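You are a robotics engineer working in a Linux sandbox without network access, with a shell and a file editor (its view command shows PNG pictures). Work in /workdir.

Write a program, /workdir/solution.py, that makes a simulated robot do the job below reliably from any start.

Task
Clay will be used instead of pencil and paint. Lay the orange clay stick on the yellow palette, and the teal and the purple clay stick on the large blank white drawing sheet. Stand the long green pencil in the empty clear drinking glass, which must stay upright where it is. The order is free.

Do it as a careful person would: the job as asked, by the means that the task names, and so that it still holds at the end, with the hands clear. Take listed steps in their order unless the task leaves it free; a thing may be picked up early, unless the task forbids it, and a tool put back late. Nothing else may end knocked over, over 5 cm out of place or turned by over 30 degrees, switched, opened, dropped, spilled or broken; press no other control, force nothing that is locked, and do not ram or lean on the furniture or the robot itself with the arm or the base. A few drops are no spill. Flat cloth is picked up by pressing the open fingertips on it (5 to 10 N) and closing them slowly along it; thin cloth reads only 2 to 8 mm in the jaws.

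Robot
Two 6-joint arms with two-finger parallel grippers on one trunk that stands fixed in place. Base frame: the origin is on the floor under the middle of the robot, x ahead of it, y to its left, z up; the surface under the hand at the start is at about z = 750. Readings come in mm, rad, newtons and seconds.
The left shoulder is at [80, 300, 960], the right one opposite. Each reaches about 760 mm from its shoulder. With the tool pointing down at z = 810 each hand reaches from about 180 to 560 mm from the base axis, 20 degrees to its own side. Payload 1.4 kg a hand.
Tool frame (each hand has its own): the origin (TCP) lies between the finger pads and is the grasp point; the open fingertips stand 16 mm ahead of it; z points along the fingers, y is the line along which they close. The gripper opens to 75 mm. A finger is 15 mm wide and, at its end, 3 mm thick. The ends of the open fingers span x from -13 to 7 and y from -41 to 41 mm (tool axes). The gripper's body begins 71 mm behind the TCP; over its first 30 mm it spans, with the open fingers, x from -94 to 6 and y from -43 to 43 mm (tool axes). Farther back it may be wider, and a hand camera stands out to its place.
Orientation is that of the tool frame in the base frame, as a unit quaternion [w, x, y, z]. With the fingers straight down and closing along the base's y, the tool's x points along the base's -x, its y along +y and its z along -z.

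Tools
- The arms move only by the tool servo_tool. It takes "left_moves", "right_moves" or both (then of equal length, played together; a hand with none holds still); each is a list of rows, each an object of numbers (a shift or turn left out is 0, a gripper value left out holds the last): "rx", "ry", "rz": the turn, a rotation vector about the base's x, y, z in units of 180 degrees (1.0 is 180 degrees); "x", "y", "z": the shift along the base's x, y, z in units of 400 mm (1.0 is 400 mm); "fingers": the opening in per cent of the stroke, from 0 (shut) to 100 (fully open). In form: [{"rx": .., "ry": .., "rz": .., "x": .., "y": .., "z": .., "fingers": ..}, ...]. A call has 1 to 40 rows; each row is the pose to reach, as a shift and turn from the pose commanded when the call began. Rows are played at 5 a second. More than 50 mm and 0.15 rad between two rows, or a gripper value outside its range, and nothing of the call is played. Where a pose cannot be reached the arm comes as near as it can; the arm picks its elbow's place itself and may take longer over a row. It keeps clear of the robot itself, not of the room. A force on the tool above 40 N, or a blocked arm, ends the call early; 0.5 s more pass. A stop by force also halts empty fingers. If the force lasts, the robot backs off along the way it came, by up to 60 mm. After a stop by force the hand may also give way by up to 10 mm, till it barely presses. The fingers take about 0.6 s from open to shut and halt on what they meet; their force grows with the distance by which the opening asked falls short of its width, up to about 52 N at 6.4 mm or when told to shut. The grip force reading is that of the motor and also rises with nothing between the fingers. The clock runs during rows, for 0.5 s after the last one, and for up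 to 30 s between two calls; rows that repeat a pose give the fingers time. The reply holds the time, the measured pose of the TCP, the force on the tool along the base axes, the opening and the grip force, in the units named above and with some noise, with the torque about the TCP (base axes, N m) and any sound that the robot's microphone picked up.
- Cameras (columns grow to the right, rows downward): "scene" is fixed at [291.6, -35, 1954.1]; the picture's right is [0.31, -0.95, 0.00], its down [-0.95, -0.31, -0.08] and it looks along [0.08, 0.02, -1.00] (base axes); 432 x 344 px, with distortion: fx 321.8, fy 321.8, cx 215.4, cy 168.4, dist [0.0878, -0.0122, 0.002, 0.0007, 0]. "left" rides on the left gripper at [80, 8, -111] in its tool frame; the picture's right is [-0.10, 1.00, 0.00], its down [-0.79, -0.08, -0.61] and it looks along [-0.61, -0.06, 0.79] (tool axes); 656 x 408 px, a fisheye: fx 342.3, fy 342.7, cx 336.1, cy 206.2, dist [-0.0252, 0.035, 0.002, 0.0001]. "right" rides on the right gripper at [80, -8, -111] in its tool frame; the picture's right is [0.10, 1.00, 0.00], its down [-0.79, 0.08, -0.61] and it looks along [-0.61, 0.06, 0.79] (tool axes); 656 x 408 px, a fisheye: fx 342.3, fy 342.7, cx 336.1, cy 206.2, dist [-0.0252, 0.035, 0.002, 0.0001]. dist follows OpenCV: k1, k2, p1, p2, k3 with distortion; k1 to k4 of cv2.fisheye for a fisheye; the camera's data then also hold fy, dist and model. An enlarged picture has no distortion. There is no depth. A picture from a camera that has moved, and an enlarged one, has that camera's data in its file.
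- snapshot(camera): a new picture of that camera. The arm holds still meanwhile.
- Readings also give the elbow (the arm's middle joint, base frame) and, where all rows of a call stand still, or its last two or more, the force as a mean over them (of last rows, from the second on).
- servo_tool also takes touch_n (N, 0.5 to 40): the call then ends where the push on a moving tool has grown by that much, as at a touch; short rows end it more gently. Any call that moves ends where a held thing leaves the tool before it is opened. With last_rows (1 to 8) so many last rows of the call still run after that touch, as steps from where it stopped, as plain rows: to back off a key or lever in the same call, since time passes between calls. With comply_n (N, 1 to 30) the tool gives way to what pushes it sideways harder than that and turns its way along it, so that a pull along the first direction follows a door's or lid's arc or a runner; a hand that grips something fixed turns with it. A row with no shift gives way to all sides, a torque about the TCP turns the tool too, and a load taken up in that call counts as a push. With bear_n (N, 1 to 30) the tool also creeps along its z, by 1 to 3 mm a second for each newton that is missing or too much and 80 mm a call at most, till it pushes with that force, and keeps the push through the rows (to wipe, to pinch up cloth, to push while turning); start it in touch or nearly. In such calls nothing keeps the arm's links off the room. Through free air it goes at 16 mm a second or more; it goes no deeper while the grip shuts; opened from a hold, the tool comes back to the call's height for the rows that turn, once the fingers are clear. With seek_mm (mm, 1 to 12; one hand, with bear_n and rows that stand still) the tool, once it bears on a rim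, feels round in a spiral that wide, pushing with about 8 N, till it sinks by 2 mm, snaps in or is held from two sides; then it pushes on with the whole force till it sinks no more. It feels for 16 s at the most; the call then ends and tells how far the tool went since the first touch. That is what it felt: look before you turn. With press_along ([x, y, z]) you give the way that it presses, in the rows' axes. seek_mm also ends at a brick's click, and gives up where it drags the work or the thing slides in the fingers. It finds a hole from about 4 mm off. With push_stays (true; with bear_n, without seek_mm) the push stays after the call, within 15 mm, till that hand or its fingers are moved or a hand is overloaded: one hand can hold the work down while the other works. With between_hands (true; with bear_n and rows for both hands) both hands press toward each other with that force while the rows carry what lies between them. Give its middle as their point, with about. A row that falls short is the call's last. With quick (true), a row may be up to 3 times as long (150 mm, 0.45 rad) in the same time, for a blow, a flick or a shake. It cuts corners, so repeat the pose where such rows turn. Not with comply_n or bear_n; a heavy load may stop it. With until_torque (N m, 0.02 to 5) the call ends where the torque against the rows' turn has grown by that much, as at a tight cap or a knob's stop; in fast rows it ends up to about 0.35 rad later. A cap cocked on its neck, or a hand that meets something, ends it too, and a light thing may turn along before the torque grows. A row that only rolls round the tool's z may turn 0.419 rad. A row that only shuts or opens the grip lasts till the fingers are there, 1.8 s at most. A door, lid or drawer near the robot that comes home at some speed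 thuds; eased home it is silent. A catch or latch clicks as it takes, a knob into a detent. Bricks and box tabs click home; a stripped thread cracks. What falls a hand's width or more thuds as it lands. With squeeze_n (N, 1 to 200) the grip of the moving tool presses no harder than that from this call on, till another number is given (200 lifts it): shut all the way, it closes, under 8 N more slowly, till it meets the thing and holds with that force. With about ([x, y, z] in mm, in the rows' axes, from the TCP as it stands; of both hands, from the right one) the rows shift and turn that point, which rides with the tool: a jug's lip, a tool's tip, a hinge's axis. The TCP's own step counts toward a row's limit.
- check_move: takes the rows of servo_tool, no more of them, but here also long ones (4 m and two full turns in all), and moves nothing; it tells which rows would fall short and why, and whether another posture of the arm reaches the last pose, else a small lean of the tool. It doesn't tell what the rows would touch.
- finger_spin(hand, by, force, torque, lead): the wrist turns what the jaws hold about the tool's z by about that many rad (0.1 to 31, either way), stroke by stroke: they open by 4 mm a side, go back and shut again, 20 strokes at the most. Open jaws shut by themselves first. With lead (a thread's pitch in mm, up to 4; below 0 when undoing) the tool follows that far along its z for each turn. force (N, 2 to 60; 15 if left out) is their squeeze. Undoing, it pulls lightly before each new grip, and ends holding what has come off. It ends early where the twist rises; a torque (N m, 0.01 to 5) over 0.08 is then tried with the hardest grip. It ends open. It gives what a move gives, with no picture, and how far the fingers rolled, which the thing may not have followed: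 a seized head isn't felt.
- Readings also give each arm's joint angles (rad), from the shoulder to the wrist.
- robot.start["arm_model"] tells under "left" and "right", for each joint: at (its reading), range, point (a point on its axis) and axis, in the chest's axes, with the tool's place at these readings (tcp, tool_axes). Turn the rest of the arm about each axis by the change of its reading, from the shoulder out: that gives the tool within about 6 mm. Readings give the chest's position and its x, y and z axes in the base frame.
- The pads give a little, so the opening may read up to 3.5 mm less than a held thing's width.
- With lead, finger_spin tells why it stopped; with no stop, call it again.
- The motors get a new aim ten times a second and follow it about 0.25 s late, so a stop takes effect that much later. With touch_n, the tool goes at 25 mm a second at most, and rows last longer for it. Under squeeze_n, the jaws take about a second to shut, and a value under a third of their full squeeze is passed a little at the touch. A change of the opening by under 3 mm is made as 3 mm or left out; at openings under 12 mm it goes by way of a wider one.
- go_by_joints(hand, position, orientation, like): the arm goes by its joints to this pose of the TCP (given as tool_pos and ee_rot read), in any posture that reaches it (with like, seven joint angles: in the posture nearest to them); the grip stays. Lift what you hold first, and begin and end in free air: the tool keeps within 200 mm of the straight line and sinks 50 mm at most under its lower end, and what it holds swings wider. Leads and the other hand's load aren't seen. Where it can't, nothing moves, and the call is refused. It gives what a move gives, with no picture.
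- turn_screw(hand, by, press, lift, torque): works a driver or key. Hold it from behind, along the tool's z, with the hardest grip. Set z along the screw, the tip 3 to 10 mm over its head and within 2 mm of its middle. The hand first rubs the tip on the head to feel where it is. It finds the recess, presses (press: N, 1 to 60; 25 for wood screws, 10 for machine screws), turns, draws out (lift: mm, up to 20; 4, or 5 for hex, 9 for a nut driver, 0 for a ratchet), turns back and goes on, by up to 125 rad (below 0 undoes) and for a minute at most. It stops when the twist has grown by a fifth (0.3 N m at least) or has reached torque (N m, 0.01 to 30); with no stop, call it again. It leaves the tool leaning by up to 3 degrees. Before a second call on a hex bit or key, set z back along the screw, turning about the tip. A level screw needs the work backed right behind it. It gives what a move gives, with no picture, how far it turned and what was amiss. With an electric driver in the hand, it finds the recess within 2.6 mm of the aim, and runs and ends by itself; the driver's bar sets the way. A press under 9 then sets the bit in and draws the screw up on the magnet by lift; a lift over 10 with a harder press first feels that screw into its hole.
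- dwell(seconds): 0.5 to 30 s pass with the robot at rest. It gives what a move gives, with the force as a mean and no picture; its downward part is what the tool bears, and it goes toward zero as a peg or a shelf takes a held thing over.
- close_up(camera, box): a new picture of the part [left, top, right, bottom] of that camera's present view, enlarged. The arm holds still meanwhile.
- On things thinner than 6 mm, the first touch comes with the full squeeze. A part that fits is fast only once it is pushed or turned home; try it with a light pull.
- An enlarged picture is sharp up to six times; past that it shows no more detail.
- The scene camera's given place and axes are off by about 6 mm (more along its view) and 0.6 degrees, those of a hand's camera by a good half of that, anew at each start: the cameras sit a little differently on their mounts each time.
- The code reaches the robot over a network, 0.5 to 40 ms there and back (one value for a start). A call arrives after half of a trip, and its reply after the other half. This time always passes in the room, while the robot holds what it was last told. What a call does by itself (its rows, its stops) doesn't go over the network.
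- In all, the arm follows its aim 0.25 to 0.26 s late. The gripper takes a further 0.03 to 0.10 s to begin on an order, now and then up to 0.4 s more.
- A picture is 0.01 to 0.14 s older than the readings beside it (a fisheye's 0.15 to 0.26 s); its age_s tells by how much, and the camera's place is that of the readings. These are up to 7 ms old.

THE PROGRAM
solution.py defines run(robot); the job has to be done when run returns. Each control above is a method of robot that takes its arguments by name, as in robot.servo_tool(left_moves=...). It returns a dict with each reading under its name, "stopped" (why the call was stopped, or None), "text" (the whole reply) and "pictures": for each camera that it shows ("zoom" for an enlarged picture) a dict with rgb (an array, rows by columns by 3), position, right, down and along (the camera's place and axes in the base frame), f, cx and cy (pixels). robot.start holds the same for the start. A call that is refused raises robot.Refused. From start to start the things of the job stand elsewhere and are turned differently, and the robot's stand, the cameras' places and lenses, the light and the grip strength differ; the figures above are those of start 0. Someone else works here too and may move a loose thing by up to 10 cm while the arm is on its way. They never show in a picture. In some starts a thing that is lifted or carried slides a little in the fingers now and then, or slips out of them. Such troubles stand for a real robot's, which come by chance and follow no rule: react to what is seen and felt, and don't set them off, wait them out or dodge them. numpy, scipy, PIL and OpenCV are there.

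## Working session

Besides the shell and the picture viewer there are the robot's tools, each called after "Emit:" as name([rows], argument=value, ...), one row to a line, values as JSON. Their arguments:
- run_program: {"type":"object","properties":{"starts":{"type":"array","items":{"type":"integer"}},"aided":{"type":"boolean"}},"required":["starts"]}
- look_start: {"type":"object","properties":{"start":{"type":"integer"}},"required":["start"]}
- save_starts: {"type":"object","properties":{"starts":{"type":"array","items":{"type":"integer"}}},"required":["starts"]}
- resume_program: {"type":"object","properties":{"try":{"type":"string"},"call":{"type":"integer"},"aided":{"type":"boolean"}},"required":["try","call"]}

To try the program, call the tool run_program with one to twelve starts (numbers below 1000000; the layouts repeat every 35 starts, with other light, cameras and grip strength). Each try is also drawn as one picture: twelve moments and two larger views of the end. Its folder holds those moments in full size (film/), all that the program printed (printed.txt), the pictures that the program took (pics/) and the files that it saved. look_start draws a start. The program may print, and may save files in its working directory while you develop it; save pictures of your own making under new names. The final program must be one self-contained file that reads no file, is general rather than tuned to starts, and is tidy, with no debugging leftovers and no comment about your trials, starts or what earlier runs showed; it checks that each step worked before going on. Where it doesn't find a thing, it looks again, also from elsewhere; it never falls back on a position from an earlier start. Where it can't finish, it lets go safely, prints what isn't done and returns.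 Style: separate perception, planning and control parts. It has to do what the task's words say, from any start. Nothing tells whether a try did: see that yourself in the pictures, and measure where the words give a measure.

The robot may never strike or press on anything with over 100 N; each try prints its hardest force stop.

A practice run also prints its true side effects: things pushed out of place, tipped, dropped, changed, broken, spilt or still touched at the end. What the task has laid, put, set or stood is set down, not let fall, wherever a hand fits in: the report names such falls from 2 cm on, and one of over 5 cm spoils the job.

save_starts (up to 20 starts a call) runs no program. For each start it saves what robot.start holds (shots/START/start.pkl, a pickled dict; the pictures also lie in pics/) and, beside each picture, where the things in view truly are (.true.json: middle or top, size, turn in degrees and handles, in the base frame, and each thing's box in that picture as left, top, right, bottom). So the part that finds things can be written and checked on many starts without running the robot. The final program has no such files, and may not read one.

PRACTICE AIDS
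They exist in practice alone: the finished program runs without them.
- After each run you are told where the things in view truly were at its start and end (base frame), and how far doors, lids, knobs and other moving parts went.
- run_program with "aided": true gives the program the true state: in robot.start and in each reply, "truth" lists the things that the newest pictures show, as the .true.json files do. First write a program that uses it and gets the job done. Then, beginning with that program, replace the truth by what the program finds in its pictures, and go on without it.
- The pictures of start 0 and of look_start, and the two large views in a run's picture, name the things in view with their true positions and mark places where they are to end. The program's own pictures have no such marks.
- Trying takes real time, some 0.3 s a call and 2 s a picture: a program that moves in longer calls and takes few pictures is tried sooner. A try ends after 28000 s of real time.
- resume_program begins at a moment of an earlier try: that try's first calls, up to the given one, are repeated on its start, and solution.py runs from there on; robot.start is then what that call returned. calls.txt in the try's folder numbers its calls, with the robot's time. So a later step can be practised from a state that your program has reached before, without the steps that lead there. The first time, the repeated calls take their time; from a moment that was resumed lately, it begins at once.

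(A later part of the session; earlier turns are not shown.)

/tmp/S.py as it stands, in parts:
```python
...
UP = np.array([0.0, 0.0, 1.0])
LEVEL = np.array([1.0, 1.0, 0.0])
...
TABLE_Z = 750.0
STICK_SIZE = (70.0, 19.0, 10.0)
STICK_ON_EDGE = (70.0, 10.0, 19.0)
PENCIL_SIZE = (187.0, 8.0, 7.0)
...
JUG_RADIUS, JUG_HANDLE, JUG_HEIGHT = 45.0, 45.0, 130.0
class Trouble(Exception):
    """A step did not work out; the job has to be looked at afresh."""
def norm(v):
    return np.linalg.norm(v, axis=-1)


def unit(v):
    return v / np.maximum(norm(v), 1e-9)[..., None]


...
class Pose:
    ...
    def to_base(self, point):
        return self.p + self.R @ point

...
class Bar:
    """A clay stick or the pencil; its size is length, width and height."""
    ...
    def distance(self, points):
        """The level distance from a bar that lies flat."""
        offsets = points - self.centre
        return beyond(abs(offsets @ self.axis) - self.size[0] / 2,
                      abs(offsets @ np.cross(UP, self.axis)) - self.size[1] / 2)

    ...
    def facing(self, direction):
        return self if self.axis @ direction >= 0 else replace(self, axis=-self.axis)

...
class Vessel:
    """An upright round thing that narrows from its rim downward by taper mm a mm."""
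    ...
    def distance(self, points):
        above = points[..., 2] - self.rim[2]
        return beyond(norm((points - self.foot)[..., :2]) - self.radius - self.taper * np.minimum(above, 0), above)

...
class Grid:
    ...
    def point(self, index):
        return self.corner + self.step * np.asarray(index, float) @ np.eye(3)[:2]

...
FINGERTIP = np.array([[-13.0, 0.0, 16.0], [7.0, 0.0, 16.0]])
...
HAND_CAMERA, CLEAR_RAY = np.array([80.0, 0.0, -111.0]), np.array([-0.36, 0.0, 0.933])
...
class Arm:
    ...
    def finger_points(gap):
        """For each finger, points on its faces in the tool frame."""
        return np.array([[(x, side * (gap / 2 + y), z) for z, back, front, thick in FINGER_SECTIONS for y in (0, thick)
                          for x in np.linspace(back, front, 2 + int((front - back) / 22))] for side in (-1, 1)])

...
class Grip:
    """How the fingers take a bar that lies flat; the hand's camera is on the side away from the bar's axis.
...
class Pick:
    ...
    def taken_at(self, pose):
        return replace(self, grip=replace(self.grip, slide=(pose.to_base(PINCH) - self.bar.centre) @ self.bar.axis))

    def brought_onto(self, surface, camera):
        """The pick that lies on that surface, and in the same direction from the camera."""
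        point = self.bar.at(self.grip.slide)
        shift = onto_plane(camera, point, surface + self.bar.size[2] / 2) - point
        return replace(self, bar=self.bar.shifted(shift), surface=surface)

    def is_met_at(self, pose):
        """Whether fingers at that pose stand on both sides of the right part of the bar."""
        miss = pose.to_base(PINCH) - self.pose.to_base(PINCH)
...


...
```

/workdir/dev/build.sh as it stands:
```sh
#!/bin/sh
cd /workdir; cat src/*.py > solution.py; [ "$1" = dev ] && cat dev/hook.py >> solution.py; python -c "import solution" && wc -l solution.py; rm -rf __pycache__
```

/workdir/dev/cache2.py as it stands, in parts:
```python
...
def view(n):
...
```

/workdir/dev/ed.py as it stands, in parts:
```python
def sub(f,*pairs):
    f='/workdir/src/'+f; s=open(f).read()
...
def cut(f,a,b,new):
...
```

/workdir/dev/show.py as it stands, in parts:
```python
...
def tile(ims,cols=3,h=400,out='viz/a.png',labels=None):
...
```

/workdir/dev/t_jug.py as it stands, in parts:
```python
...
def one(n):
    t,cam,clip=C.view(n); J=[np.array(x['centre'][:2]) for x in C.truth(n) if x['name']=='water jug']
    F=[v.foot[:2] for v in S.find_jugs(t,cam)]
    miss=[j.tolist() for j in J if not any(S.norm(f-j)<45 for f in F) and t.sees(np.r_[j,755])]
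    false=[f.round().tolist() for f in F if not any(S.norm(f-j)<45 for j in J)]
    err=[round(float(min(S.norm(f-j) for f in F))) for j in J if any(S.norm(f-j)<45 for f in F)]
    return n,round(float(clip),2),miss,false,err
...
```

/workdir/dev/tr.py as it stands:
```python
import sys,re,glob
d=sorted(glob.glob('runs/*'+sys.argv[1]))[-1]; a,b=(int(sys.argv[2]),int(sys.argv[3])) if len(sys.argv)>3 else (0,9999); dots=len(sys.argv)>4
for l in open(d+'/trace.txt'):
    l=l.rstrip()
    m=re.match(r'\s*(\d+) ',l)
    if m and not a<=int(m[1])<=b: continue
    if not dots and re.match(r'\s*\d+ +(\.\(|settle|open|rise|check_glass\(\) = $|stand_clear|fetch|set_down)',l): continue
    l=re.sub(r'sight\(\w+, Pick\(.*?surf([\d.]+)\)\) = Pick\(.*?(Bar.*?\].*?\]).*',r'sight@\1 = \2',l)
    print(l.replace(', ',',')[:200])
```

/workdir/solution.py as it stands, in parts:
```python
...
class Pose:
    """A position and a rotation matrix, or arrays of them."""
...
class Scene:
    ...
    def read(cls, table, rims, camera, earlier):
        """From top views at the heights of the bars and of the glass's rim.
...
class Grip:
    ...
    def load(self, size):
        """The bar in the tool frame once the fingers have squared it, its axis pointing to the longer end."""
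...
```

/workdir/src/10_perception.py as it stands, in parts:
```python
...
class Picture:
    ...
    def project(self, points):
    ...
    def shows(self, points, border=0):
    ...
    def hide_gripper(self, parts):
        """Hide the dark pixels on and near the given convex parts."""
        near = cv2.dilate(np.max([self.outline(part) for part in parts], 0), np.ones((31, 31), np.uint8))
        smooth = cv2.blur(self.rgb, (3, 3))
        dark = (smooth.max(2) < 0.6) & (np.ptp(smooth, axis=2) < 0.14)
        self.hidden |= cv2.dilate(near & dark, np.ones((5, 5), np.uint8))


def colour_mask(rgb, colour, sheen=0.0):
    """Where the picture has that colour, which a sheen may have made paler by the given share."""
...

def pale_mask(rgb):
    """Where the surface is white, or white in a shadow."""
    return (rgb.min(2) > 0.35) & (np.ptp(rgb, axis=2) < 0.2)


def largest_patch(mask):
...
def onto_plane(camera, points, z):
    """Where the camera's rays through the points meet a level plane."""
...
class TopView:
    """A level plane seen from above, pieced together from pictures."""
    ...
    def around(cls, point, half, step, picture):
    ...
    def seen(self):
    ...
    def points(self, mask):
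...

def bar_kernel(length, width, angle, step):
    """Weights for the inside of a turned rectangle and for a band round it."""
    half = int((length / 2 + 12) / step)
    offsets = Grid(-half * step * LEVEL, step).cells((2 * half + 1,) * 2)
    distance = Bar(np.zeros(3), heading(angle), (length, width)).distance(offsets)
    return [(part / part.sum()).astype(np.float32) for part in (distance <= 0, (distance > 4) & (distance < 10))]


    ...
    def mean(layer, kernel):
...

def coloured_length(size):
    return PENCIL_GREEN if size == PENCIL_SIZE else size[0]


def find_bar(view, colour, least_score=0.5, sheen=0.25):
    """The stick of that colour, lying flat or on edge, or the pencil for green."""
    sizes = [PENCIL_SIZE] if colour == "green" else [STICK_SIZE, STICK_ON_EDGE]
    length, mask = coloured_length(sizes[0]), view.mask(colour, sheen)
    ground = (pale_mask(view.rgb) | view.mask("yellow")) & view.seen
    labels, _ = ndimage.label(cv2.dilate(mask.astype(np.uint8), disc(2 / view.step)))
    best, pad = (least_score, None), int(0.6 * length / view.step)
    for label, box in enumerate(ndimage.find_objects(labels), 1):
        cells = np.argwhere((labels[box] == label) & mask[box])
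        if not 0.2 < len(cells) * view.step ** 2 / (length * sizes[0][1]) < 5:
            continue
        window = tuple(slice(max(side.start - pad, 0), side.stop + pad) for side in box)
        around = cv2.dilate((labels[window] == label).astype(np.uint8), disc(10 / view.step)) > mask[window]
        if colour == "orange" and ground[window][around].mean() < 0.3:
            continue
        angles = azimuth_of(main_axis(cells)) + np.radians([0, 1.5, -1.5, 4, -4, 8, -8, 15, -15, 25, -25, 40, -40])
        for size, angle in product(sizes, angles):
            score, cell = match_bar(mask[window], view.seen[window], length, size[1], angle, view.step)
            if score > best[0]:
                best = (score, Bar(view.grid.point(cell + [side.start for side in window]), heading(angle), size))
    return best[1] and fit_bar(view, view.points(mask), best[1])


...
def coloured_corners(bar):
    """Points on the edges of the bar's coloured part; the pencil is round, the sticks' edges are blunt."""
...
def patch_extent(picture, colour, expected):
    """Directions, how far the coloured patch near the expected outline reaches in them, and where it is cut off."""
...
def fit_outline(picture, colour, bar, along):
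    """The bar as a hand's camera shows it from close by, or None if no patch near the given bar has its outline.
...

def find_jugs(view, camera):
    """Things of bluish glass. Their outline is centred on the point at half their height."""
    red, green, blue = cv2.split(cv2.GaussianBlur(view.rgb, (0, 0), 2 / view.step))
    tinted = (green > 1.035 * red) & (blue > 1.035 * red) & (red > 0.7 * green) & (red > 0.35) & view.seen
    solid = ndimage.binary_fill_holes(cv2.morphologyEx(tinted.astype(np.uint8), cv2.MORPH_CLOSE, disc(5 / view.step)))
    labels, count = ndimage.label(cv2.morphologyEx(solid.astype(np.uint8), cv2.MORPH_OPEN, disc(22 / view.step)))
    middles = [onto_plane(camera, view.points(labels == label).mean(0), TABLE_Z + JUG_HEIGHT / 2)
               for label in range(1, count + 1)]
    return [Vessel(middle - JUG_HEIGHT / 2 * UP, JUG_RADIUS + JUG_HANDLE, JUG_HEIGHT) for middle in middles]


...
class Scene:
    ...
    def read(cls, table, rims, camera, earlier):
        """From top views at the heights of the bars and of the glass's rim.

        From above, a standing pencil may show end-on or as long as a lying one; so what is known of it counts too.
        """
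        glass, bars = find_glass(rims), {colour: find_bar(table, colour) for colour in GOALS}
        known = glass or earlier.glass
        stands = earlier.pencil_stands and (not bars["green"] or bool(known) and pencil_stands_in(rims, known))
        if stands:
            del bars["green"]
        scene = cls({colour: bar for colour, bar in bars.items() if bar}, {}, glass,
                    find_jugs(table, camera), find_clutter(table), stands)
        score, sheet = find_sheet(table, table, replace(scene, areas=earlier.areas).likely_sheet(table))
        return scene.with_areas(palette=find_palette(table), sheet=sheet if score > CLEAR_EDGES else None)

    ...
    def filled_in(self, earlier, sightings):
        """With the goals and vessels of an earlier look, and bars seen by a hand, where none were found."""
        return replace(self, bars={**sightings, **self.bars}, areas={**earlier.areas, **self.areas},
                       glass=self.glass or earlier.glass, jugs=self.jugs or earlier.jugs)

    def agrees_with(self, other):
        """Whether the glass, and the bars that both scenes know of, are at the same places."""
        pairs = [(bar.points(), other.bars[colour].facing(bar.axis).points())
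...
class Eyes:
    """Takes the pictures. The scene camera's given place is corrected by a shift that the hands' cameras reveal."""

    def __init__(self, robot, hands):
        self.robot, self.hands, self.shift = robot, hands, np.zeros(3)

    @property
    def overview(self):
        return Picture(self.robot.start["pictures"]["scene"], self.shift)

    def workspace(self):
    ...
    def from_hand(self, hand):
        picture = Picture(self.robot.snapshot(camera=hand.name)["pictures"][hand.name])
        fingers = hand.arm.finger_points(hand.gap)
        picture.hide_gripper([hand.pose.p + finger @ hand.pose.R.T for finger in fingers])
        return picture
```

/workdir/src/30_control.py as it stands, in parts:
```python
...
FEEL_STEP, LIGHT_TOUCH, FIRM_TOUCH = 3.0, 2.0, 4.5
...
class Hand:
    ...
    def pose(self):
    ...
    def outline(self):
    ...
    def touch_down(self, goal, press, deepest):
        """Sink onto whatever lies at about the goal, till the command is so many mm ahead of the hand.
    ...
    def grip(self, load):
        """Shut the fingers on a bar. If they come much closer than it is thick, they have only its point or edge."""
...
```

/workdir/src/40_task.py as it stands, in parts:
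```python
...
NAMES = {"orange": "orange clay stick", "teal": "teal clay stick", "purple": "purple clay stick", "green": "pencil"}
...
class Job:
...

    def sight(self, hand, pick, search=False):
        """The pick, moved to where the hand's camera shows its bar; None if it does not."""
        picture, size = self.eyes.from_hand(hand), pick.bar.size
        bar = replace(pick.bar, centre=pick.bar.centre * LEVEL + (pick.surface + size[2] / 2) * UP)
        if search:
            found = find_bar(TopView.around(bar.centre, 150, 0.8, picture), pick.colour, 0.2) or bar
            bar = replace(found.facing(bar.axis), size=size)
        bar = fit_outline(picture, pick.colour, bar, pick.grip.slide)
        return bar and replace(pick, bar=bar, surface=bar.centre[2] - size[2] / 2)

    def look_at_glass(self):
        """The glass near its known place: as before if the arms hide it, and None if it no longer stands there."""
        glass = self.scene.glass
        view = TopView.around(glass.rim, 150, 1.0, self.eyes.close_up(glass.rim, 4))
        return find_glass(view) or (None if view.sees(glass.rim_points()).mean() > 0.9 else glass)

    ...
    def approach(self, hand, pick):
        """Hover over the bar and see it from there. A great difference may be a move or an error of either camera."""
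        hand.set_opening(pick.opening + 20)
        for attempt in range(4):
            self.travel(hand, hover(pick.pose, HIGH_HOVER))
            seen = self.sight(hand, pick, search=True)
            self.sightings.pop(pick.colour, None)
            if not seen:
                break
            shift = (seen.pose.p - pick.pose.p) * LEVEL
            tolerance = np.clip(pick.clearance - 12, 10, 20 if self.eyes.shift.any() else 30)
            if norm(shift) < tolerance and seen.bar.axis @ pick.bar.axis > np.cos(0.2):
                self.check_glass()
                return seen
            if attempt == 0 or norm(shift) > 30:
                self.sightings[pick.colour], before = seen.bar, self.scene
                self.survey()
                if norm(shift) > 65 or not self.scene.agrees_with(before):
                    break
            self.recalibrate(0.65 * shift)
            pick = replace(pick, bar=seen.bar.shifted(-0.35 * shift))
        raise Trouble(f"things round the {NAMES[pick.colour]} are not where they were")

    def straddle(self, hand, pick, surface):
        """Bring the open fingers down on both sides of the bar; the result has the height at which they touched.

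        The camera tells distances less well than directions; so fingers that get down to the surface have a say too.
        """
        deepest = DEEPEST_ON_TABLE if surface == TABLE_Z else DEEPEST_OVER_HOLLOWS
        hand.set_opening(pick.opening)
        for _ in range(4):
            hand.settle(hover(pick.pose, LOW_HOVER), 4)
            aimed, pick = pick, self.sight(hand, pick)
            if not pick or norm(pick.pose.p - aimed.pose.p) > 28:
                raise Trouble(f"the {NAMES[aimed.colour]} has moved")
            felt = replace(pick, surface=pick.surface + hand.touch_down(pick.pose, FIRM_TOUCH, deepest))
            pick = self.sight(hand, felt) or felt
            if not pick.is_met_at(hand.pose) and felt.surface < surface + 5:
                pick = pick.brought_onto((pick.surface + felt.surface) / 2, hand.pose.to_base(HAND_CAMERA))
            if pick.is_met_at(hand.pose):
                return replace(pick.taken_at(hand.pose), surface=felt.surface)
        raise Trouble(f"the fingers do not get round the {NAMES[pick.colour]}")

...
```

```bash
cd /workdir && cp -r src /tmp/src_027 && python - <<'E'
import sys; sys.path[:0]=['dev']
from ed import *
sub('10_perception.py',
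('''        smooth = cv2.blur(self.rgb, (3, 3))
        dark = (smooth.max(2) < 0.6) & (np.ptp(smooth, axis=2) < 0.14)
        self.hidden |= cv2.dilate(near & dark, np.ones((5, 5), np.uint8))
''','''        self.hidden |= cv2.dilate(near & gripper_mask(self.rgb), np.ones((5, 5), np.uint8))
'''),
('''def pale_mask(rgb):''','''def gripper_mask(rgb):
    """Where the picture is as dark and as grey as a gripper."""
    smooth = cv2.blur(rgb, (3, 3))
    return (smooth.max(2) < 0.6) & (np.ptp(smooth, axis=2) < 0.14)


def pale_mask(rgb):'''),
('''def bar_kernel(''','''def mount_error(picture, fingertip):
    """How far a hand's camera sits right of and below its given place, by where an open finger's end shows.

    None if dark things behind the finger make that unsure.
    """
    expected = picture.project(fingertip)
    left, top = corner = np.round(expected).astype(int) - 22
    pixels = np.argwhere(largest_patch(gripper_mask(picture.rgb[top:top + 56, left:left + 44])))[:, ::-1]
    if len(pixels) < 60:
        return None
    end = pixels[pixels[:, 1] < pixels[:, 1].min() + 5]
    miss = expected - corner - [end[:, 0].mean(), end[:, 1].min() - 1.5]
    sure = np.ptp(end[:, 0]) < 15 and abs(miss).max() < 17
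    return miss / picture.focal * norm(fingertip - picture.position) if sure else None


def bar_kernel('''),
('''def coloured_length(size):''','''def possible_sizes(colour):
    return [PENCIL_SIZE] if colour == "green" else [STICK_SIZE, STICK_ON_EDGE]


def coloured_length(size):'''),
('''    """The stick of that colour, lying flat or on edge, or the pencil for green."""
    sizes = [PENCIL_SIZE] if colour == "green" else [STICK_SIZE, STICK_ON_EDGE]
''','''    """The stick of that colour, on edge only if it clearly does not lie flat, or the pencil for green."""
    sizes = possible_sizes(colour)
'''),
('''            if score > best[0]:
                best = (score, Bar(view.grid.point(cell''','''            score -= 0.1 * (size == STICK_ON_EDGE)
            if score > best[0]:
                best = (score, Bar(view.grid.point(cell'''),
('''def find_jugs(view, camera):
    """Things of bluish glass. Their outline is centred on the point at half their height."""''',
'''def find_jugs(view, camera, glass):
    """Large light things of bluish glass. Their outline is centred on the point at half their height."""'''),
('''    middles = [onto_plane(camera, view.points(labels == label).mean(0), TABLE_Z + JUG_HEIGHT / 2)
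               for label in range(1, count + 1)]
    return [Vessel(middle - JUG_HEIGHT / 2 * UP, JUG_RADIUS + JUG_HANDLE, JUG_HEIGHT) for middle in middles]
''','''    middles = [onto_plane(camera, view.points(blob).mean(0), TABLE_Z + JUG_HEIGHT / 2)
               for blob in (labels == label for label in range(1, count + 1))
               if blob.sum() * view.step ** 2 > 3500 and (view.rgb[blob].min(1) > 0.5).mean() > 0.9]
    return [Vessel(middle - JUG_HEIGHT / 2 * UP, JUG_RADIUS + JUG_HANDLE, JUG_HEIGHT) for middle in middles
            if not glass or glass.distance(middle) > 0]
'''),
("find_jugs(table, camera), find_clutter","find_jugs(table, camera, known), find_clutter"),
('''        """With the goals and vessels of an earlier look, and bars seen by a hand, where none were found."""
        return replace(self, bars={**sightings, **self.bars}, areas''','''        """With the goals and vessels of an earlier look, and bars seen by a hand, where none were found.

        A hand's camera also tells better which side a stick lies on.
        """
        bars = {colour: replace(bar, size=sightings.get(colour, bar).size) for colour, bar in self.bars.items()}
        return replace(self, bars={**sightings, **bars}, areas'''),
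('''    """Takes the pictures. The scene camera's given place is corrected by a shift that the hands' cameras reveal."""
''','''    """Takes the pictures and corrects the cameras' given places: the hands' by the fingertips, the scene's by those."""
'''),
('''        self.robot, self.hands, self.shift = robot, hands, np.zeros(3)
''','''        self.robot, self.hands, self.shift = robot, hands, np.zeros(3)
        self.mount_errors = {hand.name: [np.zeros(2)] for hand in hands}
'''),
('''        fingers = hand.arm.finger_points(hand.gap)
''','''        errors, fingers = self.mount_errors[hand.name], hand.arm.finger_points(hand.gap)
        if hand.gap > 25:
            tips = (hand.pose.to_base(FINGERTIP[1] + [0, side * (hand.gap / 2 + 1.5), 0]) for side in (-1, 1))
            errors += [error for error in (mount_error(picture, tip) for tip in tips) if error is not None]
        picture.position += np.median(errors, 0) @ picture.axes[:2]
'''))
cut('40_task.py','    def sight(','    def look_at_glass','''    def sight(self, hand, pick, search=False):
        """The pick, moved to where the hand's camera shows its bar; None if it does not."""
        picture, size = self.eyes.from_hand(hand), pick.bar.size
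        bar = replace(pick.bar, centre=pick.bar.centre * LEVEL + (pick.surface + size[2] / 2) * UP)
        sizes = [size]
        if search:
            bar = (find_bar(TopView.around(bar.centre, 150, 0.8, picture), pick.colour, 0.2) or bar).facing(bar.axis)
            sizes += [other for other in possible_sizes(pick.colour) if other != size]
        fits = (fit_outline(picture, pick.colour, replace(bar, size=size), pick.grip.slide) for size in sizes)
        return next((replace(pick, bar=fit, surface=fit.centre[2] - fit.size[2] / 2) for fit in fits if fit), None)

''')
sub('40_task.py',('''            if not seen:
                break
            shift''','''            if not seen:
                break
            if seen.bar.size != pick.bar.size:
                self.sightings[pick.colour] = seen.bar
                raise Trouble(f"the {NAMES[pick.colour]} lies on another side")
            shift'''))
E
awk 'length>120{print FILENAME": "FNR": "length}' src/*.py; dev/build.sh
cat > /tmp/d3.py <<'E'
import sys; sys.path[:0]=['/workdir','/workdir/dev']
import numpy as np,cv2, solution as S, replay as R
from dataclasses import replace
np.set_printoptions(precision=1,suppress=True)
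for calib in (0,1):
    j=R.job('027_start249685',160); h=j.hands['right']
    if not calib: S_me=S.mount_error; S.mount_error=lambda *a:None
    else: S.mount_error=S_me
    pick=S.Pick(0,'green','right',S.Bar(np.array([402.9,-122.5,755.]),S.unit(np.array([.72,.7,0])),S.PENCIL_SIZE),S.Grip(-61.5,np.radians(40),0.,0.,13.),750.,80)
    def sight(i,pick,search=False):
        p=R.picture(j,i); f=j.eyes.from_hand; j.eyes.from_hand=lambda h:p; r=j.sight(h,pick,search); j.eyes.from_hand=f
        print(calib,i,r and (r.bar.centre,round(r.surface,1),'slide at hand',round(r.taken_at(h.pose).grip.slide,1)),np.median(j.eyes.mount_errors['right'],0)); return r
    sight(160,pick,True); a=sight(170,pick,True); b=sight(174,a); cam=h.pose.to_base(S.HAND_CAMERA)
    sight(185,replace(b,surface=738.9))
    for z in(738.9,(738.9+b.surface)/2):
        g=b.brought_onto(z,cam); print('  guess',g.bar.centre); sight(185,g)
E
python /tmp/d3.py
```

```text
1897 solution.py
0 160 (array([ 395.8, -129.4,  753.2]), np.float64(749.7), 'slide at hand', np.float64(-77.1)) [0. 0.]
0 170 (array([ 393.3, -132.9,  753.4]), np.float64(749.9), 'slide at hand', np.float64(-91.6)) [0. 0.]
0 174 (array([ 394.8, -131.1,  751.4]), np.float64(747.9), 'slide at hand', np.float64(-75.5)) [0. 0.]
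0 185 None [0. 0.]
  guess [ 409.1 -117.5  742.4]
0 185 None [0. 0.]
  guess [ 402.  -124.3  746.9]
0 185 None [0. 0.]
1 160 (array([ 395.8, -123.6,  753.3]), np.float64(749.8), 'slide at hand', np.float64(-81.1)) [3.8 3.2]
1 170 (array([ 393.1, -127.2,  753.4]), np.float64(749.9), 'slide at hand', np.float64(-95.4)) [3.9 2.9]
1 174 (array([ 395.5, -124.4,  751.9]), np.float64(748.4), 'slide at hand', np.float64(-80.5)) [3.9 3.1]
1 185 None [4.2 3.2]
  guess [ 410.9 -109.   742.4]
1 185 None [4.2 3.3]
  guess [ 403.2 -116.7  747.2]
1 185 None [4.2 3.3]
```

```bash
cd /workdir && cat >> /tmp/d3.py <<'E'
from show import tile
ims=[]
for i,bar in((174,b.bar),(185,b.brought_onto(738.9,cam).bar)):
    p=R.picture(j,i); im=(np.clip(p.rgb/1.1,0,1)*255).astype(np.uint8)[...,::-1].copy()
    m=S.colour_mask(cv2.blur(p.rgb,(3,3)),'green',.55); im2=im.copy(); im2[m]=(255,0,255)
    for x in (im,im2):
        x=cv2.resize(x[90:230,260:400],None,fx=3,fy=3,interpolation=cv2.INTER_NEAREST)
        for q in p.project(S.coloured_corners(bar)): cv2.circle(x,tuple(((q-[260,90]+.5)*3).astype(int)),1,(0,0,255),-1)
        ims.append(x)
    e=S.patch_extent(p,'green',p.outline(S.coloured_corners(bar))); print(e is not None)
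tile(ims,4,400)
E
python /tmp/d3.py | tail -2
```

```text
True
False
```

View /workdir/viz/a.png

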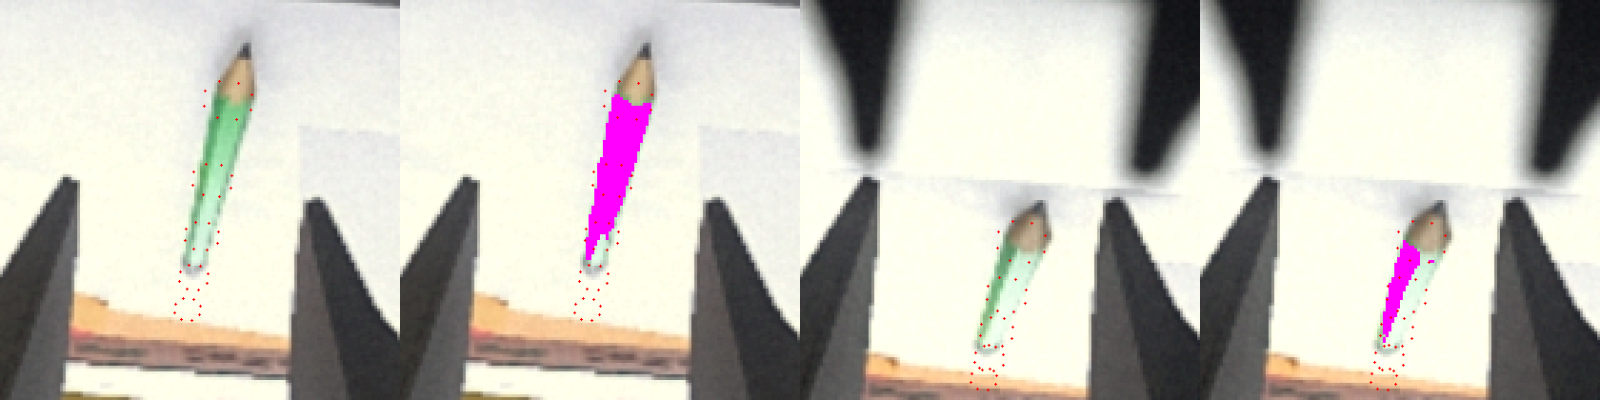

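```bash
cd /workdir && cat > dev/t_onto.py <<'E'
"""does the felt surface predict how the second look moves the bar along its axis?"""
import re,glob,sys,pickle,numpy as np; sys.path[:0]=['/workdir']
import solution as S
from scipy.spatial.transform import Rotation
rows=[];nf=[]
for d in sorted(glob.glob('runs/0*')):
    if d[5:8]<'014': continue
    try: T=open(d+'/trace.txt').read().split('\n'); L=pickle.load(open(d+'/log.pkl','rb'))
    except Exception: continue
    sights=[(k,l) for k,l in enumerate(T) if 'sight(' in l]
    for (k0,a),(k1,b) in zip(sights,sights[1:]):
        if not any('touch_down' in x for x in T[k0:k1]) or any('grip(' in x for x in T[k0:k1]): continue
        P=re.findall(r'Pick\((\w+),(\w+),.*?Bar(\[.*?\])(\[.*?\]),s(-?\d+) p(-?\d+) .*?surf([\d.]+)\)',b)
        c,h,cen,ax,sl,pi,felt=P[0]; cen,ax=np.array(eval(cen)),S.unit(np.array(eval(ax)))
        i=int(a.split()[0]); st=next(l[2] for l in L[i::-1] if l[0]=='servo_tool'); w,x,y,z=st[h+'_ee_rot']
        cam=S.Pose(np.array(st[h+'_tool_pos']),Rotation.from_quat([x,y,z,w]).as_matrix()).to_base(S.HAND_CAMERA)
        half=3.5 if c=='green' else 5; pt=cen+ax*float(sl); dz=float(felt)+half-cen[2]
        pred=(S.onto_plane(cam,pt,float(felt)+half)-pt)@ax
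        if len(P)<2: nf.append((d[6:],c,int(pi),round(dz,1),round(pred,1))); continue
        rows.append((c=='green',int(pi),dz,pred,(np.array(eval(P[1][2]))-cen)@ax))
a=np.array(rows)
for g in(0,1):
  for lo,hi in((-30,15),(15,50)):
    b=a[(a[:,0]==g)&(a[:,1]>lo)&(a[:,1]<hi)]
    f=np.polyfit(b[:,3],b[:,4],1)
    print(g,lo,hi,len(b),'dz',b[:,2].mean().round(1),b[:,2].std().round(1),'pred',b[:,3].mean().round(1),b[:,3].std().round(1),'moved',b[:,4].mean().round(1),b[:,4].std().round(1),'fit',f.round(2),'res',(b[:,4]-np.polyval(f,b[:,3])).std().round(1))
print(nf)
E
python dev/t_onto.py | sed 's/np.float64//g'
```

```text
0 -30 15 111 dz 0.9 4.8 pred -0.4 1.8 moved -0.5 1.5 fit [-0.33 -0.66] res 1.4
0 15 50 68 dz 0.4 2.7 pred -0.7 4.8 moved -1.1 4.3 fit [ 0.09 -1.08] res 4.3
1 -30 15 23 dz 1.3 2.5 pred -0.7 1.1 moved -0.7 2.6 fit [1.53 0.33] res 2.0
1 15 50 40 dz 1.3 3.1 pred -2.7 6.1 moved 5.3 10.6 fit [0.59 6.84] res 9.9
[('14_start145', 'green', 40, (2.1), (-3.7)), ('14_start150', 'green', 40, (1.6), (-3.3)), ('16_start101', 'green', 40, (1.8), (-3.8)), ('18_start179', 'green', 40, (3.1), (-6.6)), ('18_start204', 'green', 40, (1.4), (-3.1)), ('24_start79038', 'green', 40, (2.4), (-4.8)), ('24_start79038', 'green', 40, (0.4), (-0.9)), ('27_start249685', 'green', 40, (-9.0), (19.7))]
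```

```bash
cd /workdir && python - <<'E'
import sys; sys.path[:0]=['dev']
from ed import *
sub('40_task.py',('''            felt = replace(pick, surface=pick.surface + hand.touch_down(pick.pose, FIRM_TOUCH, deepest))
            pick = self.sight(hand, felt) or felt
            if not pick.is_met_at(hand.pose) and felt.surface < surface + 5:
''','''            camera = hand.pose.to_base(HAND_CAMERA)
            felt = replace(pick, surface=pick.surface + hand.touch_down(pick.pose, FIRM_TOUCH, deepest))
            is_down = felt.surface < surface + 5
            pick = self.sight(hand, felt) or (pick.brought_onto(felt.surface, camera) if is_down else felt)
            if is_down and not pick.is_met_at(hand.pose):
'''))
E
dev/build.sh; sed -i 's/S.find_jugs(t,cam)/S.find_jugs(t,cam,None)/' dev/t_jug.py; python dev/t_jug.py; python dev/tr.py 027_start104681 | grep -B12 -A12 "no clear" | head -50 | cut -c1-200
```

```text
1899 solution.py
57 22 0.34 [[703.0, 180.0]] [[685.0, 137.0]]
106 1 0.0 [] [[757.0, 107.0]]
141 1 0.54 [] [[753.0, 101.0]]
149 9 0.41 [[624.0, -370.0]] [[578.0, -397.0]]
161 21 0.21 [[624.0, -370.0]] [[578.0, -354.0]]
167 27 0.27 [[589.0, -405.0]] [[541.0, -407.0]]
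176 1 0.0 [] [[735.0, 103.0]]
75339 19 0.3 [[589.0, -476.0]] [[547.0, -501.0]]
95599 14 0.35 [] [[240.0, -34.0], [589.0, -112.0]]
374886 1 0.0 [] [[740.0, 109.0]]
392071 1 0.0 [] [[752.0, 91.0]]
108 clipped 27 err [21.5 38.  44. ] 98
171   touch_down(P[291.0,-374.4,778.8]tilt40,2.0,3.0)
180    = 1.3
183 survey()
191  =  or[289.0,-393.0] te[376.0,72.0] pu[422.0,140.0] gr[441.0,-78.0] pa[310.0,-381.0] sh[373.0,73.0] V[488.8,-151.2] V[535.8,-439.9] stands=False
191 choose() = Pick(green,left,cost43.1,c44,Bar[441.4,-78.3,755.0][-0.78,-0.63,-0.0],s62 p-12 r7 y0 m13 surf750.0)
192  travel(left,P[376.5,-117.9,848.2]tilt14)
193   = 0
193  sight@750.0 = Bar[437.1,-102.5,753.8][-0.74,-0.68,0.0]
194  survey()
202   =  gr[441.0,-78.0] or[289.0,-393.0] te[376.0,72.0] pu[422.0,140.0] pa[310.0,-381.0] sh[373.0,73.0] V[488.8,-151.2] V[535.9,-440.0] stands=False
202  recalibrate([-1.1,-17.7,0.0]) =
202  travel(left,P[375.6,-136.8,848.2]tilt14)
202   !! there is no clear way
202  !! there is no clear way
202 survey()
209  =  gr[440.0,-96.0] or[288.0,-410.0] te[375.0,54.0] pu[421.0,122.0] pa[309.0,-398.0] sh[369.0,56.0] V[487.5,-168.8] V[534.8,-457.5] stands=False
209 choose() = Pick(green,right,cost46.2,c19,Bar[440.2,-96.0,755.0][0.78,0.63,0.0],s-62 p40 r0 y0 m13 surf750.0)
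210  travel(right,P[349.9,-168.6,832.4]tilt40)
211   = 0
211  sight@750.0 = Bar[451.3,-78.9,753.9][0.79,0.62,0.0]
212  survey()
220   =  gr[440.0,-96.0] or[288.0,-410.0] te[375.0,54.0] pu[420.0,122.0] pa[309.0,-399.0] sh[369.0,56.0] V[487.5,-168.8] V[534.8,-457.6] stands=False
220  recalibrate([6.9,11.5,0.0]) =
220  travel(right,P[356.4,-156.7,832.4]tilt40)
221   = 0
221  sight@750.0 = Bar[448.6,-77.8,754.2][0.79,0.62,0.0]
```

```bash
cd /workdir && dev/build.sh dev
```

```text
1956 solution.py
```

Emit:
run_program(starts=[249685,95599,392071,79038,86568])

```text
start 249685: the program ran to its end; ended at 253 s after 236 calls; force stops 0; side effects: none; picture: runs/028_start249685/film.png
truly, at the start (base frame, mm): clay stick middle [439.0, -241.0, 755.0]; paint palette middle [337.0, -355.0, 756.0], turned 45.0 degrees; clay stick middle [552.0, -14.0, 755.0]; drawing sheet middle [374.0, 64.0, 750.0], its own corners [[550.0, 112.0, 750.0], [388.0, 245.0, 750.0], [199.0, 16.0, 750.0], [361.0, -117.0, 750.0]], 100% lying open; clay stick middle [481.0, 240.0, 755.0]; pencil middle [408.0, -104.0, 753.0], turned -136.0 degrees; water glass middle [527.0, -213.0, 816.0], turned 172.0 degrees; mobile phone middle [269.0, -189.0, 754.0], turned 142.0 degrees; water jug middle [554.0, -440.0, 815.0], turned 175.0 degrees; phone power button middle [238.0, -209.0, 754.0], slid to -0.0 (shut 0.0, open 1.0); phone volume button middle [215.0, -190.0, 754.0], slid to -0.0 (shut 0.0, open 1.0); paint box middle [665.0, -304.0, 758.0], turned 47.0 degrees; modelling clay box middle [681.0, 195.0, 760.0], turned 140.0 degrees; clay tray middle [682.0, 195.0, 754.0], slid to -0.0 (shut 0.0, open 150.0); clay box flap middle [743.0, 144.0, 759.0],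 turned to 0.0 degrees (shut 0.0, open 170.0); art brush middle [767.0, -329.0, 755.0], turned 47.0 degrees
truly, at the end (base frame, mm): clay stick middle [342.0, -384.0, 767.0]; paint palette middle [333.0, -357.0, 756.0], turned 45.0 degrees; clay stick middle [342.0, 20.0, 755.0]; drawing sheet middle [370.0, 60.0, 750.0], its own corners [[545.0, 110.0, 750.0], [381.0, 241.0, 750.0], [195.0, 10.0, 750.0], [359.0, -122.0, 750.0]], 100% lying open; clay stick middle [414.0, 113.0, 755.0]; pencil middle [533.0, -226.0, 847.0], turned -78.0 degrees; water glass middle [527.0, -213.0, 816.0], turned 172.0 degrees; mobile phone middle [269.0, -189.0, 754.0], turned 142.0 degrees
truly, parts that move: phone power button slides from 0 (shut) to 1 (open) mm: -0 at the start, -0 to -0 on the way, -0 at the end; phone volume button slides from 0 (shut) to 1 (open) mm: -0 at the start, -0 to -0 on the way, -0 at the end; clay tray slides from 0 (shut) to 150 (open) mm: -0 at the start, -0 to -0 on the way, -0 at the end; clay box flap turns from 0 (shut) to 170 (open) degrees: 0 at the start, 0 to 0 on the way, 0 at the end
calls 236 real 485s

start 95599: the program ran to its end; ended at 295 s after 239 calls; force stops 0; side effects: none; picture: runs/028_start95599/film.png
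truly, at the start (base frame, mm): clay stick middle [474.0, -205.0, 755.0]; paint palette middle [298.0, -343.0, 756.0], turned -177.0 degrees; clay stick middle [587.0, 21.0, 755.0]; drawing sheet middle [410.0, 99.0, 750.0], its own corners [[585.0, 147.0, 750.0], [423.0, 281.0, 750.0], [234.0, 52.0, 750.0], [396.0, -82.0, 750.0]], 100% lying open; clay stick middle [516.0, 276.0, 755.0]; pencil middle [470.0, -142.0, 753.0], turned -46.0 degrees; water glass middle [591.0, -105.0, 816.0], turned 176.0 degrees; mobile phone middle [305.0, -153.0, 754.0], turned 142.0 degrees; phone power button middle [273.0, -174.0, 754.0], slid to -0.0 (shut 0.0, open 1.0); water jug middle [589.0, -405.0, 815.0], turned 175.0 degrees; phone volume button middle [250.0, -155.0, 754.0], slid to -0.0 (shut 0.0, open 1.0); paint box middle [700.0, -269.0, 758.0], turned 47.0 degrees; modelling clay box middle [717.0, 231.0, 760.0], turned 140.0 degrees; clay tray middle [717.0, 230.0, 754.0], slid to -0.0 (shut 0.0, open 150.0); pale paper sheet middle [757.0, 141.0, 750.0], its own corners [[935.0, 105.0, 750.0], [850.0, 297.0, 750.0], [579.0, 176.0, 750.0], [664.0, -16.0, 750.0]], 100% lying open; clay box flap middle [778.0, 180.0, 759.0], turned to 0.0 degrees (shut 0.0, open 170.0)
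truly, at the end (base frame, mm): clay stick middle [309.0, -342.0, 767.0]; paint palette middle [299.0, -344.0, 756.0], turned -177.0 degrees; clay stick middle [425.0, 84.0, 755.0]; drawing sheet middle [420.0, 107.0, 750.0], its own corners [[596.0, 153.0, 751.0], [435.0, 288.0, 750.0], [244.0, 61.0, 750.0], [405.0, -74.0, 750.0]], 100% lying open; clay stick middle [459.0, 141.0, 755.0]; pencil middle [575.0, -97.0, 847.0], turned -43.0 degrees; water glass middle [591.0, -105.0, 816.0], turned 176.0 degrees; mobile phone middle [305.0, -153.0, 754.0], turned 142.0 degrees
truly, parts that move: phone power button slides from 0 (shut) to 1 (open) mm: -0 at the start, -0 to -0 on the way, -0 at the end; phone volume button slides from 0 (shut) to 1 (open) mm: -0 at the start, -0 to -0 on the way, -0 at the end; clay tray slides from 0 (shut) to 150 (open) mm: -0 at the start, -0 to -0 on the way, -0 at the end; clay box flap turns from 0 (shut) to 170 (open) degrees: 0 at the start, 0 to 0 on the way, 0 at the end
Looking again: the pencil's low end is not to be seen.
calls 239 real 570s

start 392071: the program ran to its end; ended at 272 s after 239 calls; force stops 0; side effects: none; picture: runs/028_start392071/film.png
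truly, at the start (base frame, mm): clay stick middle [530.0, 190.0, 755.0]; paint palette middle [472.0, -65.0, 756.0], turned 22.0 degrees; clay stick middle [450.0, 430.0, 755.0]; drawing sheet middle [269.0, 360.0, 750.0], its own corners [[360.0, 518.0, 750.0], [151.0, 498.0, 750.0], [179.0, 202.0, 750.0], [388.0, 222.0, 750.0]], 100% lying open; clay stick middle [220.0, 560.0, 755.0]; pencil middle [375.0, 179.0, 753.0], turned 3.0 degrees; water glass middle [509.0, 247.0, 816.0], turned -10.0 degrees; mobile phone middle [374.0, 107.0, 754.0], turned -173.0 degrees; phone power button middle [366.0, 71.0, 754.0], slid to -0.0 (shut 0.0, open 1.0); phone volume button middle [336.0, 67.0, 754.0], slid to -0.0 (shut 0.0, open 1.0); sketch book middle [480.0, -592.0, 959.0], turned 92.0 degrees; sketch book middle [510.0, -598.0, 941.0], turned 90.0 degrees; paper sheet middle [566.0, 579.0, 751.0], its own corners [[685.0, 717.0, 750.0], [475.0, 737.0, 751.0], [449.0, 441.0, 755.0], [657.0, 421.0, 750.0]], 100% lying open; paper sheet middle [630.0, 555.0, 750.0], its own corners [[754.0, 688.0, 750.0], [546.0, 717.0, 751.0], [505.0, 423.0, 750.0], [713.0, 394.0, 750.0]], 100% lying open; pale paper sheet middle [486.0, 635.0, 750.0], its own corners [[637.0, 736.0, 750.0], [441.0, 811.0, 750.0], [334.0, 534.0, 750.0], [530.0, 458.0, 750.0]], 100% lying open; paint box middle [735.0, 305.0, 758.0], turned 92.0 degrees
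truly, at the end (base frame, mm): clay stick middle [467.0, -95.0, 767.0]; paint palette middle [473.0, -65.0, 756.0], turned 22.0 degrees; clay stick middle [306.0, 297.0, 755.0]; drawing sheet middle [268.0, 367.0, 750.0], its own corners [[363.0, 522.0, 750.0], [154.0, 508.0, 750.0], [173.0, 212.0, 750.0], [383.0, 226.0, 750.0]], 100% lying open; clay stick middle [272.0, 397.0, 755.0]; pencil middle [512.0, 262.0, 847.0], turned -95.0 degrees; water glass middle [509.0, 247.0, 816.0], turned -10.0 degrees; sea shell middle [235.0, -575.0, 946.0], turned 98.0 degrees; jar candle middle [345.0, -580.0, 979.0], turned 180.0 degrees; sketch book middle [480.0, -592.0, 959.0], turned 92.0 degrees; sketch book middle [510.0, -598.0, 941.0], turned 90.0 degrees; modelling clay box middle [394.0, 670.0, 760.0], turned -175.0 degrees; clay tray middle [394.0, 670.0, 754.0], slid to -0.0 (shut 0.0, open 150.0)
truly, parts that move: phone power button slides from 0 (shut) to 1 (open) mm: -0 at the start, -0 to -0 on the way, -0 at the end; phone volume button slides from 0 (shut) to 1 (open) mm: -0 at the start, -0 to -0 on the way, -0 at the end; clay tray slides from 0 (shut) to 150 (open) mm: -0 at the start, -0 to -0 on the way, -0 at the end; clay box flap turns from 0 (shut) to 170 (open) degrees: 0 at the start, 0 to 0 on the way, 0 at the end
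calls 239 real 517s

start 79038: the program ran to its end; ended at 256 s after 235 calls; force stops 0; side effects: none; picture: runs/028_start79038/film.png
truly, at the start (base frame, mm): clay stick middle [439.0, -241.0, 755.0]; paint palette middle [290.0, -366.0, 756.0], turned 28.0 degrees; clay stick middle [552.0, -14.0, 755.0]; drawing sheet middle [374.0, 64.0, 750.0], its own corners [[550.0, 112.0, 750.0], [388.0, 245.0, 750.0], [199.0, 16.0, 750.0], [361.0, -117.0, 750.0]], 100% lying open; clay stick middle [481.0, 240.0, 755.0]; pencil middle [414.0, -81.0, 753.0], turned 44.0 degrees; water glass middle [516.0, -206.0, 816.0], turned 79.0 degrees; water jug middle [554.0, -440.0, 815.0], turned 175.0 degrees; mobile phone middle [269.0, -189.0, 754.0], turned 142.0 degrees; phone power button middle [238.0, -209.0, 754.0], slid to -0.0 (shut 0.0, open 1.0); phone volume button middle [215.0, -190.0, 754.0], slid to -0.0 (shut 0.0, open 1.0); paint box middle [665.0, -304.0, 758.0], turned 47.0 degrees; modelling clay box middle [681.0, 195.0, 760.0], turned 140.0 degrees; clay tray middle [682.0, 195.0, 754.0], slid to -0.0 (shut 0.0, open 150.0); clay box flap middle [743.0, 144.0, 759.0], turned to 0.0 degrees (shut 0.0, open 170.0); pale paper sheet middle [722.0, 105.0, 750.0], its own corners [[900.0, 70.0, 750.0], [815.0, 262.0, 750.0], [543.0, 141.0, 750.0], [629.0, -51.0, 750.0]], 100% lying open
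truly, at the end (base frame, mm): clay stick middle [279.0, -386.0, 767.0]; paint palette middle [289.0, -367.0, 756.0], turned 28.0 degrees; clay stick middle [365.0, 53.0, 755.0]; drawing sheet middle [372.0, 59.0, 750.0], its own corners [[546.0, 113.0, 750.0], [379.0, 240.0, 750.0], [199.0, 4.0, 750.0], [366.0, -123.0, 750.0]], 100% lying open; clay stick middle [421.0, 129.0, 755.0]; pencil middle [519.0, -223.0, 848.0], turned -82.0 degrees; water glass middle [516.0, -206.0, 816.0], turned 79.0 degrees; phone power button middle [238.0, -209.0, 754.0], slid to -0.0 (shut 0.0, open 1.0); phone volume button middle [215.0, -190.0, 754.0], slid to -0.0 (shut 0.0, open 1.0); mobile phone middle [269.0, -189.0, 754.0], turned 142.0 degrees; water jug middle [554.0, -440.0, 815.0], turned 175.0 degrees
truly, parts that move: phone power button slides from 0 (shut) to 1 (open) mm: -0 at the start, -0 to -0 on the way, -0 at the end; phone volume button slides from 0 (shut) to 1 (open) mm: -0 at the start, -0 to -0 on the way, -0 at the end; clay tray slides from 0 (shut) to 150 (open) mm: -0 at the start, -0 to -0 on the way, -0 at the end; clay box flap turns from 0 (shut) to 170 (open) degrees: 0 at the start, 0 to 0 on the way, 0 at the end
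calls 235 real 534s

start 86568: the program ran to its end; ended at 271 s after 261 calls; force stops 0; side effects: none; picture: runs/028_start86568/film.png
truly, at the start (base frame, mm): clay stick middle [509.0, -170.0, 755.0]; paint palette middle [344.0, -329.0, 756.0], turned -34.0 degrees; clay stick middle [622.0, 57.0, 755.0]; drawing sheet middle [445.0, 135.0, 750.0], its own corners [[621.0, 182.0, 750.0], [459.0, 316.0, 750.0], [270.0, 87.0, 750.0], [431.0, -47.0, 750.0]], 100% lying open; clay stick middle [552.0, 311.0, 755.0]; pencil middle [542.0, -57.0, 753.0], turned -155.0 degrees; water glass middle [648.0, -94.0, 816.0], turned -58.0 degrees; phone power button middle [309.0, -138.0, 754.0], slid to -0.0 (shut 0.0, open 1.0); mobile phone middle [340.0, -118.0, 754.0], turned 142.0 degrees; water jug middle [624.0, -370.0, 815.0], turned 175.0 degrees; phone volume button middle [285.0, -120.0, 754.0], slid to -0.0 (shut 0.0, open 1.0); modelling clay box middle [752.0, 266.0, 760.0], turned 140.0 degrees; paint box middle [736.0, -234.0, 758.0], turned 47.0 degrees; clay tray middle [752.0, 266.0, 754.0], slid to -0.0 (shut 0.0, open 150.0); pale paper sheet middle [792.0, 176.0, 750.0], its own corners [[971.0, 140.0, 750.0], [885.0, 332.0, 750.0], [614.0, 212.0, 750.0], [699.0, 20.0, 750.0]], 100% lying open; clay box flap middle [813.0, 215.0, 759.0], turned to 0.0 degrees (shut 0.0, open 170.0)
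truly, at the end (base frame, mm): clay stick middle [344.0, -318.0, 767.0]; paint palette middle [344.0, -329.0, 756.0], turned -34.0 degrees; clay stick middle [459.0, 145.0, 755.0]; drawing sheet middle [451.0, 142.0, 750.0], its own corners [[627.0, 185.0, 751.0], [468.0, 323.0, 750.0], [274.0, 98.0, 750.0], [433.0, -39.0, 750.0]], 100% lying open; clay stick middle [492.0, 199.0, 755.0]; pencil middle [643.0, -108.0, 847.0], turned -128.0 degrees; water glass middle [648.0, -94.0, 816.0], turned -58.0 degrees; mobile phone middle [340.0, -118.0, 754.0], turned 142.0 degrees
truly, parts that move: phone power button slides from 0 (shut) to 1 (open) mm: -0 at the start, -0 to -0 on the way, -0 at the end; phone volume button slides from 0 (shut) to 1 (open) mm: -0 at the start, -0 to -0 on the way, -0 at the end; clay tray slides from 0 (shut) to 150 (open) mm: -0 at the start, -0 to -0 on the way, -0 at the end; clay box flap turns from 0 (shut) to 170 (open) degrees: 0 at the start, 0 to 0 on the way, 0 at the end
calls 261 real 543s
```

```bash
cd /workdir; for s in 249685 95599 392071 79038 86568; do echo "== $s"; grep -E "grip\(" runs/028_start$s/trace.txt | sed 's/.*gap/gap/' | tr '\n' ';'; echo; grep -B1 "open(50.0)" runs/028_start$s/trace.txt | head -1; grep -c "touch_down" runs/028_start$s/trace.txt; done
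python dev/tr.py 028_start95599 | grep -B10 -A8 "low end" | head -30 | cut -c1-170
dev/build.sh; cp solution.py /tmp/solution_029.py; rm -rf /tmp/src_029; cp -r src /tmp/src_029; python -m pyflakes solution.py 2>&1 | head; awk 'length>120' solution.py | wc -l
python - <<'E'
import glob,random
used={int(d.split('start')[1]) for d in glob.glob('/workdir/runs/*start*')}
random.seed(929); lay=[1,8,13,14,30,21,22,0,2,17,26,33, 3,5,6,9,10,12,19,20,24,27,31,34]
out=[35*random.randrange(300,28000)+l for l in lay]; assert not used&set(out); print(out[:12]); print(out[12:])
E
```

```text
== 249685
gap 18.0 F 5.7;gap 17.0 F 4.9;gap 18.0 F 5.2;gap 6.8 F 30.6;
225   = -14.4
9
== 95599
gap 18.3 F 6.0;gap 18.3 F 3.3;gap 18.9 F 3.4;gap 6.8 F 21.3;
223   = -15.2
8
== 392071
gap 17.9 F 6.1;gap 18.7 F 4.6;gap 17.9 F 3.8;gap 6.6 F 49.6;
224   = 3.6
10
== 79038
gap 18.8 F 4.2;gap 18.2 F 4.8;gap 18.8 F 4.7;gap 6.7 F 39.4;
222   = 6.9
9
== 86568
gap 18.9 F 4.1;gap 18.0 F 4.7;gap 17.7 F 5.7;gap 7.0 F 18.0;
246   = 16.3
9
177  sight@749.4 = Bar[477.6,-144.1,753.2][-0.72,0.69,0.0]
178  recalibrate([4.0,0.8,-1.8]) =
178  grip(Bar[54.2,0.0,26.7][0.98,0.0,0.21]) =  gap 6.8 F 21.3
182 stand_pencil(right)
182  aim_pencil(right)
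182   check_glass() =
183   travel(right,P[582.2,-79.0,1078.1]tilt81,P[608.3,-80.8,1078.7]tilt70,P[556.6,-88.7,1075.1]tilt84,P[582.2,-60.8,1073.3]tilt74)
185    = 0
187   measure(right)
188    find_end(Bar[597.8,-93.5,1005.9][0.01,-0.17,-0.99]) =
188    !! the pencil's low end is not to be seen
188   !! the pencil's low end is not to be seen
188  !! the pencil's low end is not to be seen
189 survey()
198  =  or[315.0,-345.0] te[431.0,79.0] pu[466.0,136.0] pa[311.0,-327.0] sh[424.0,109.0] V[596.2,-108.8] V[571.1,-401.5] stands=False
198 stand_pencil(right)
198  aim_pencil(right)
198   check_glass() =
199   travel(right,P[608.0,-80.3,1078.7]tilt70,P[556.4,-88.3,1075.1]tilt84,P[581.9,-53.1,1070.6]tilt84,P[581.9,-78.5,1078.1]tilt81)
201    = 0
204   measure(right)
1899 solution.py
python3.13: No module named pyflakes
0
[232226, 619193, 87198, 911204, 346495, 84231, 700932, 897680, 514047, 687697, 731491, 414468]
[359488, 317595, 47746, 688109, 435305, 282462, 301054, 253490, 973199, 474242, 418526, 645539]
```

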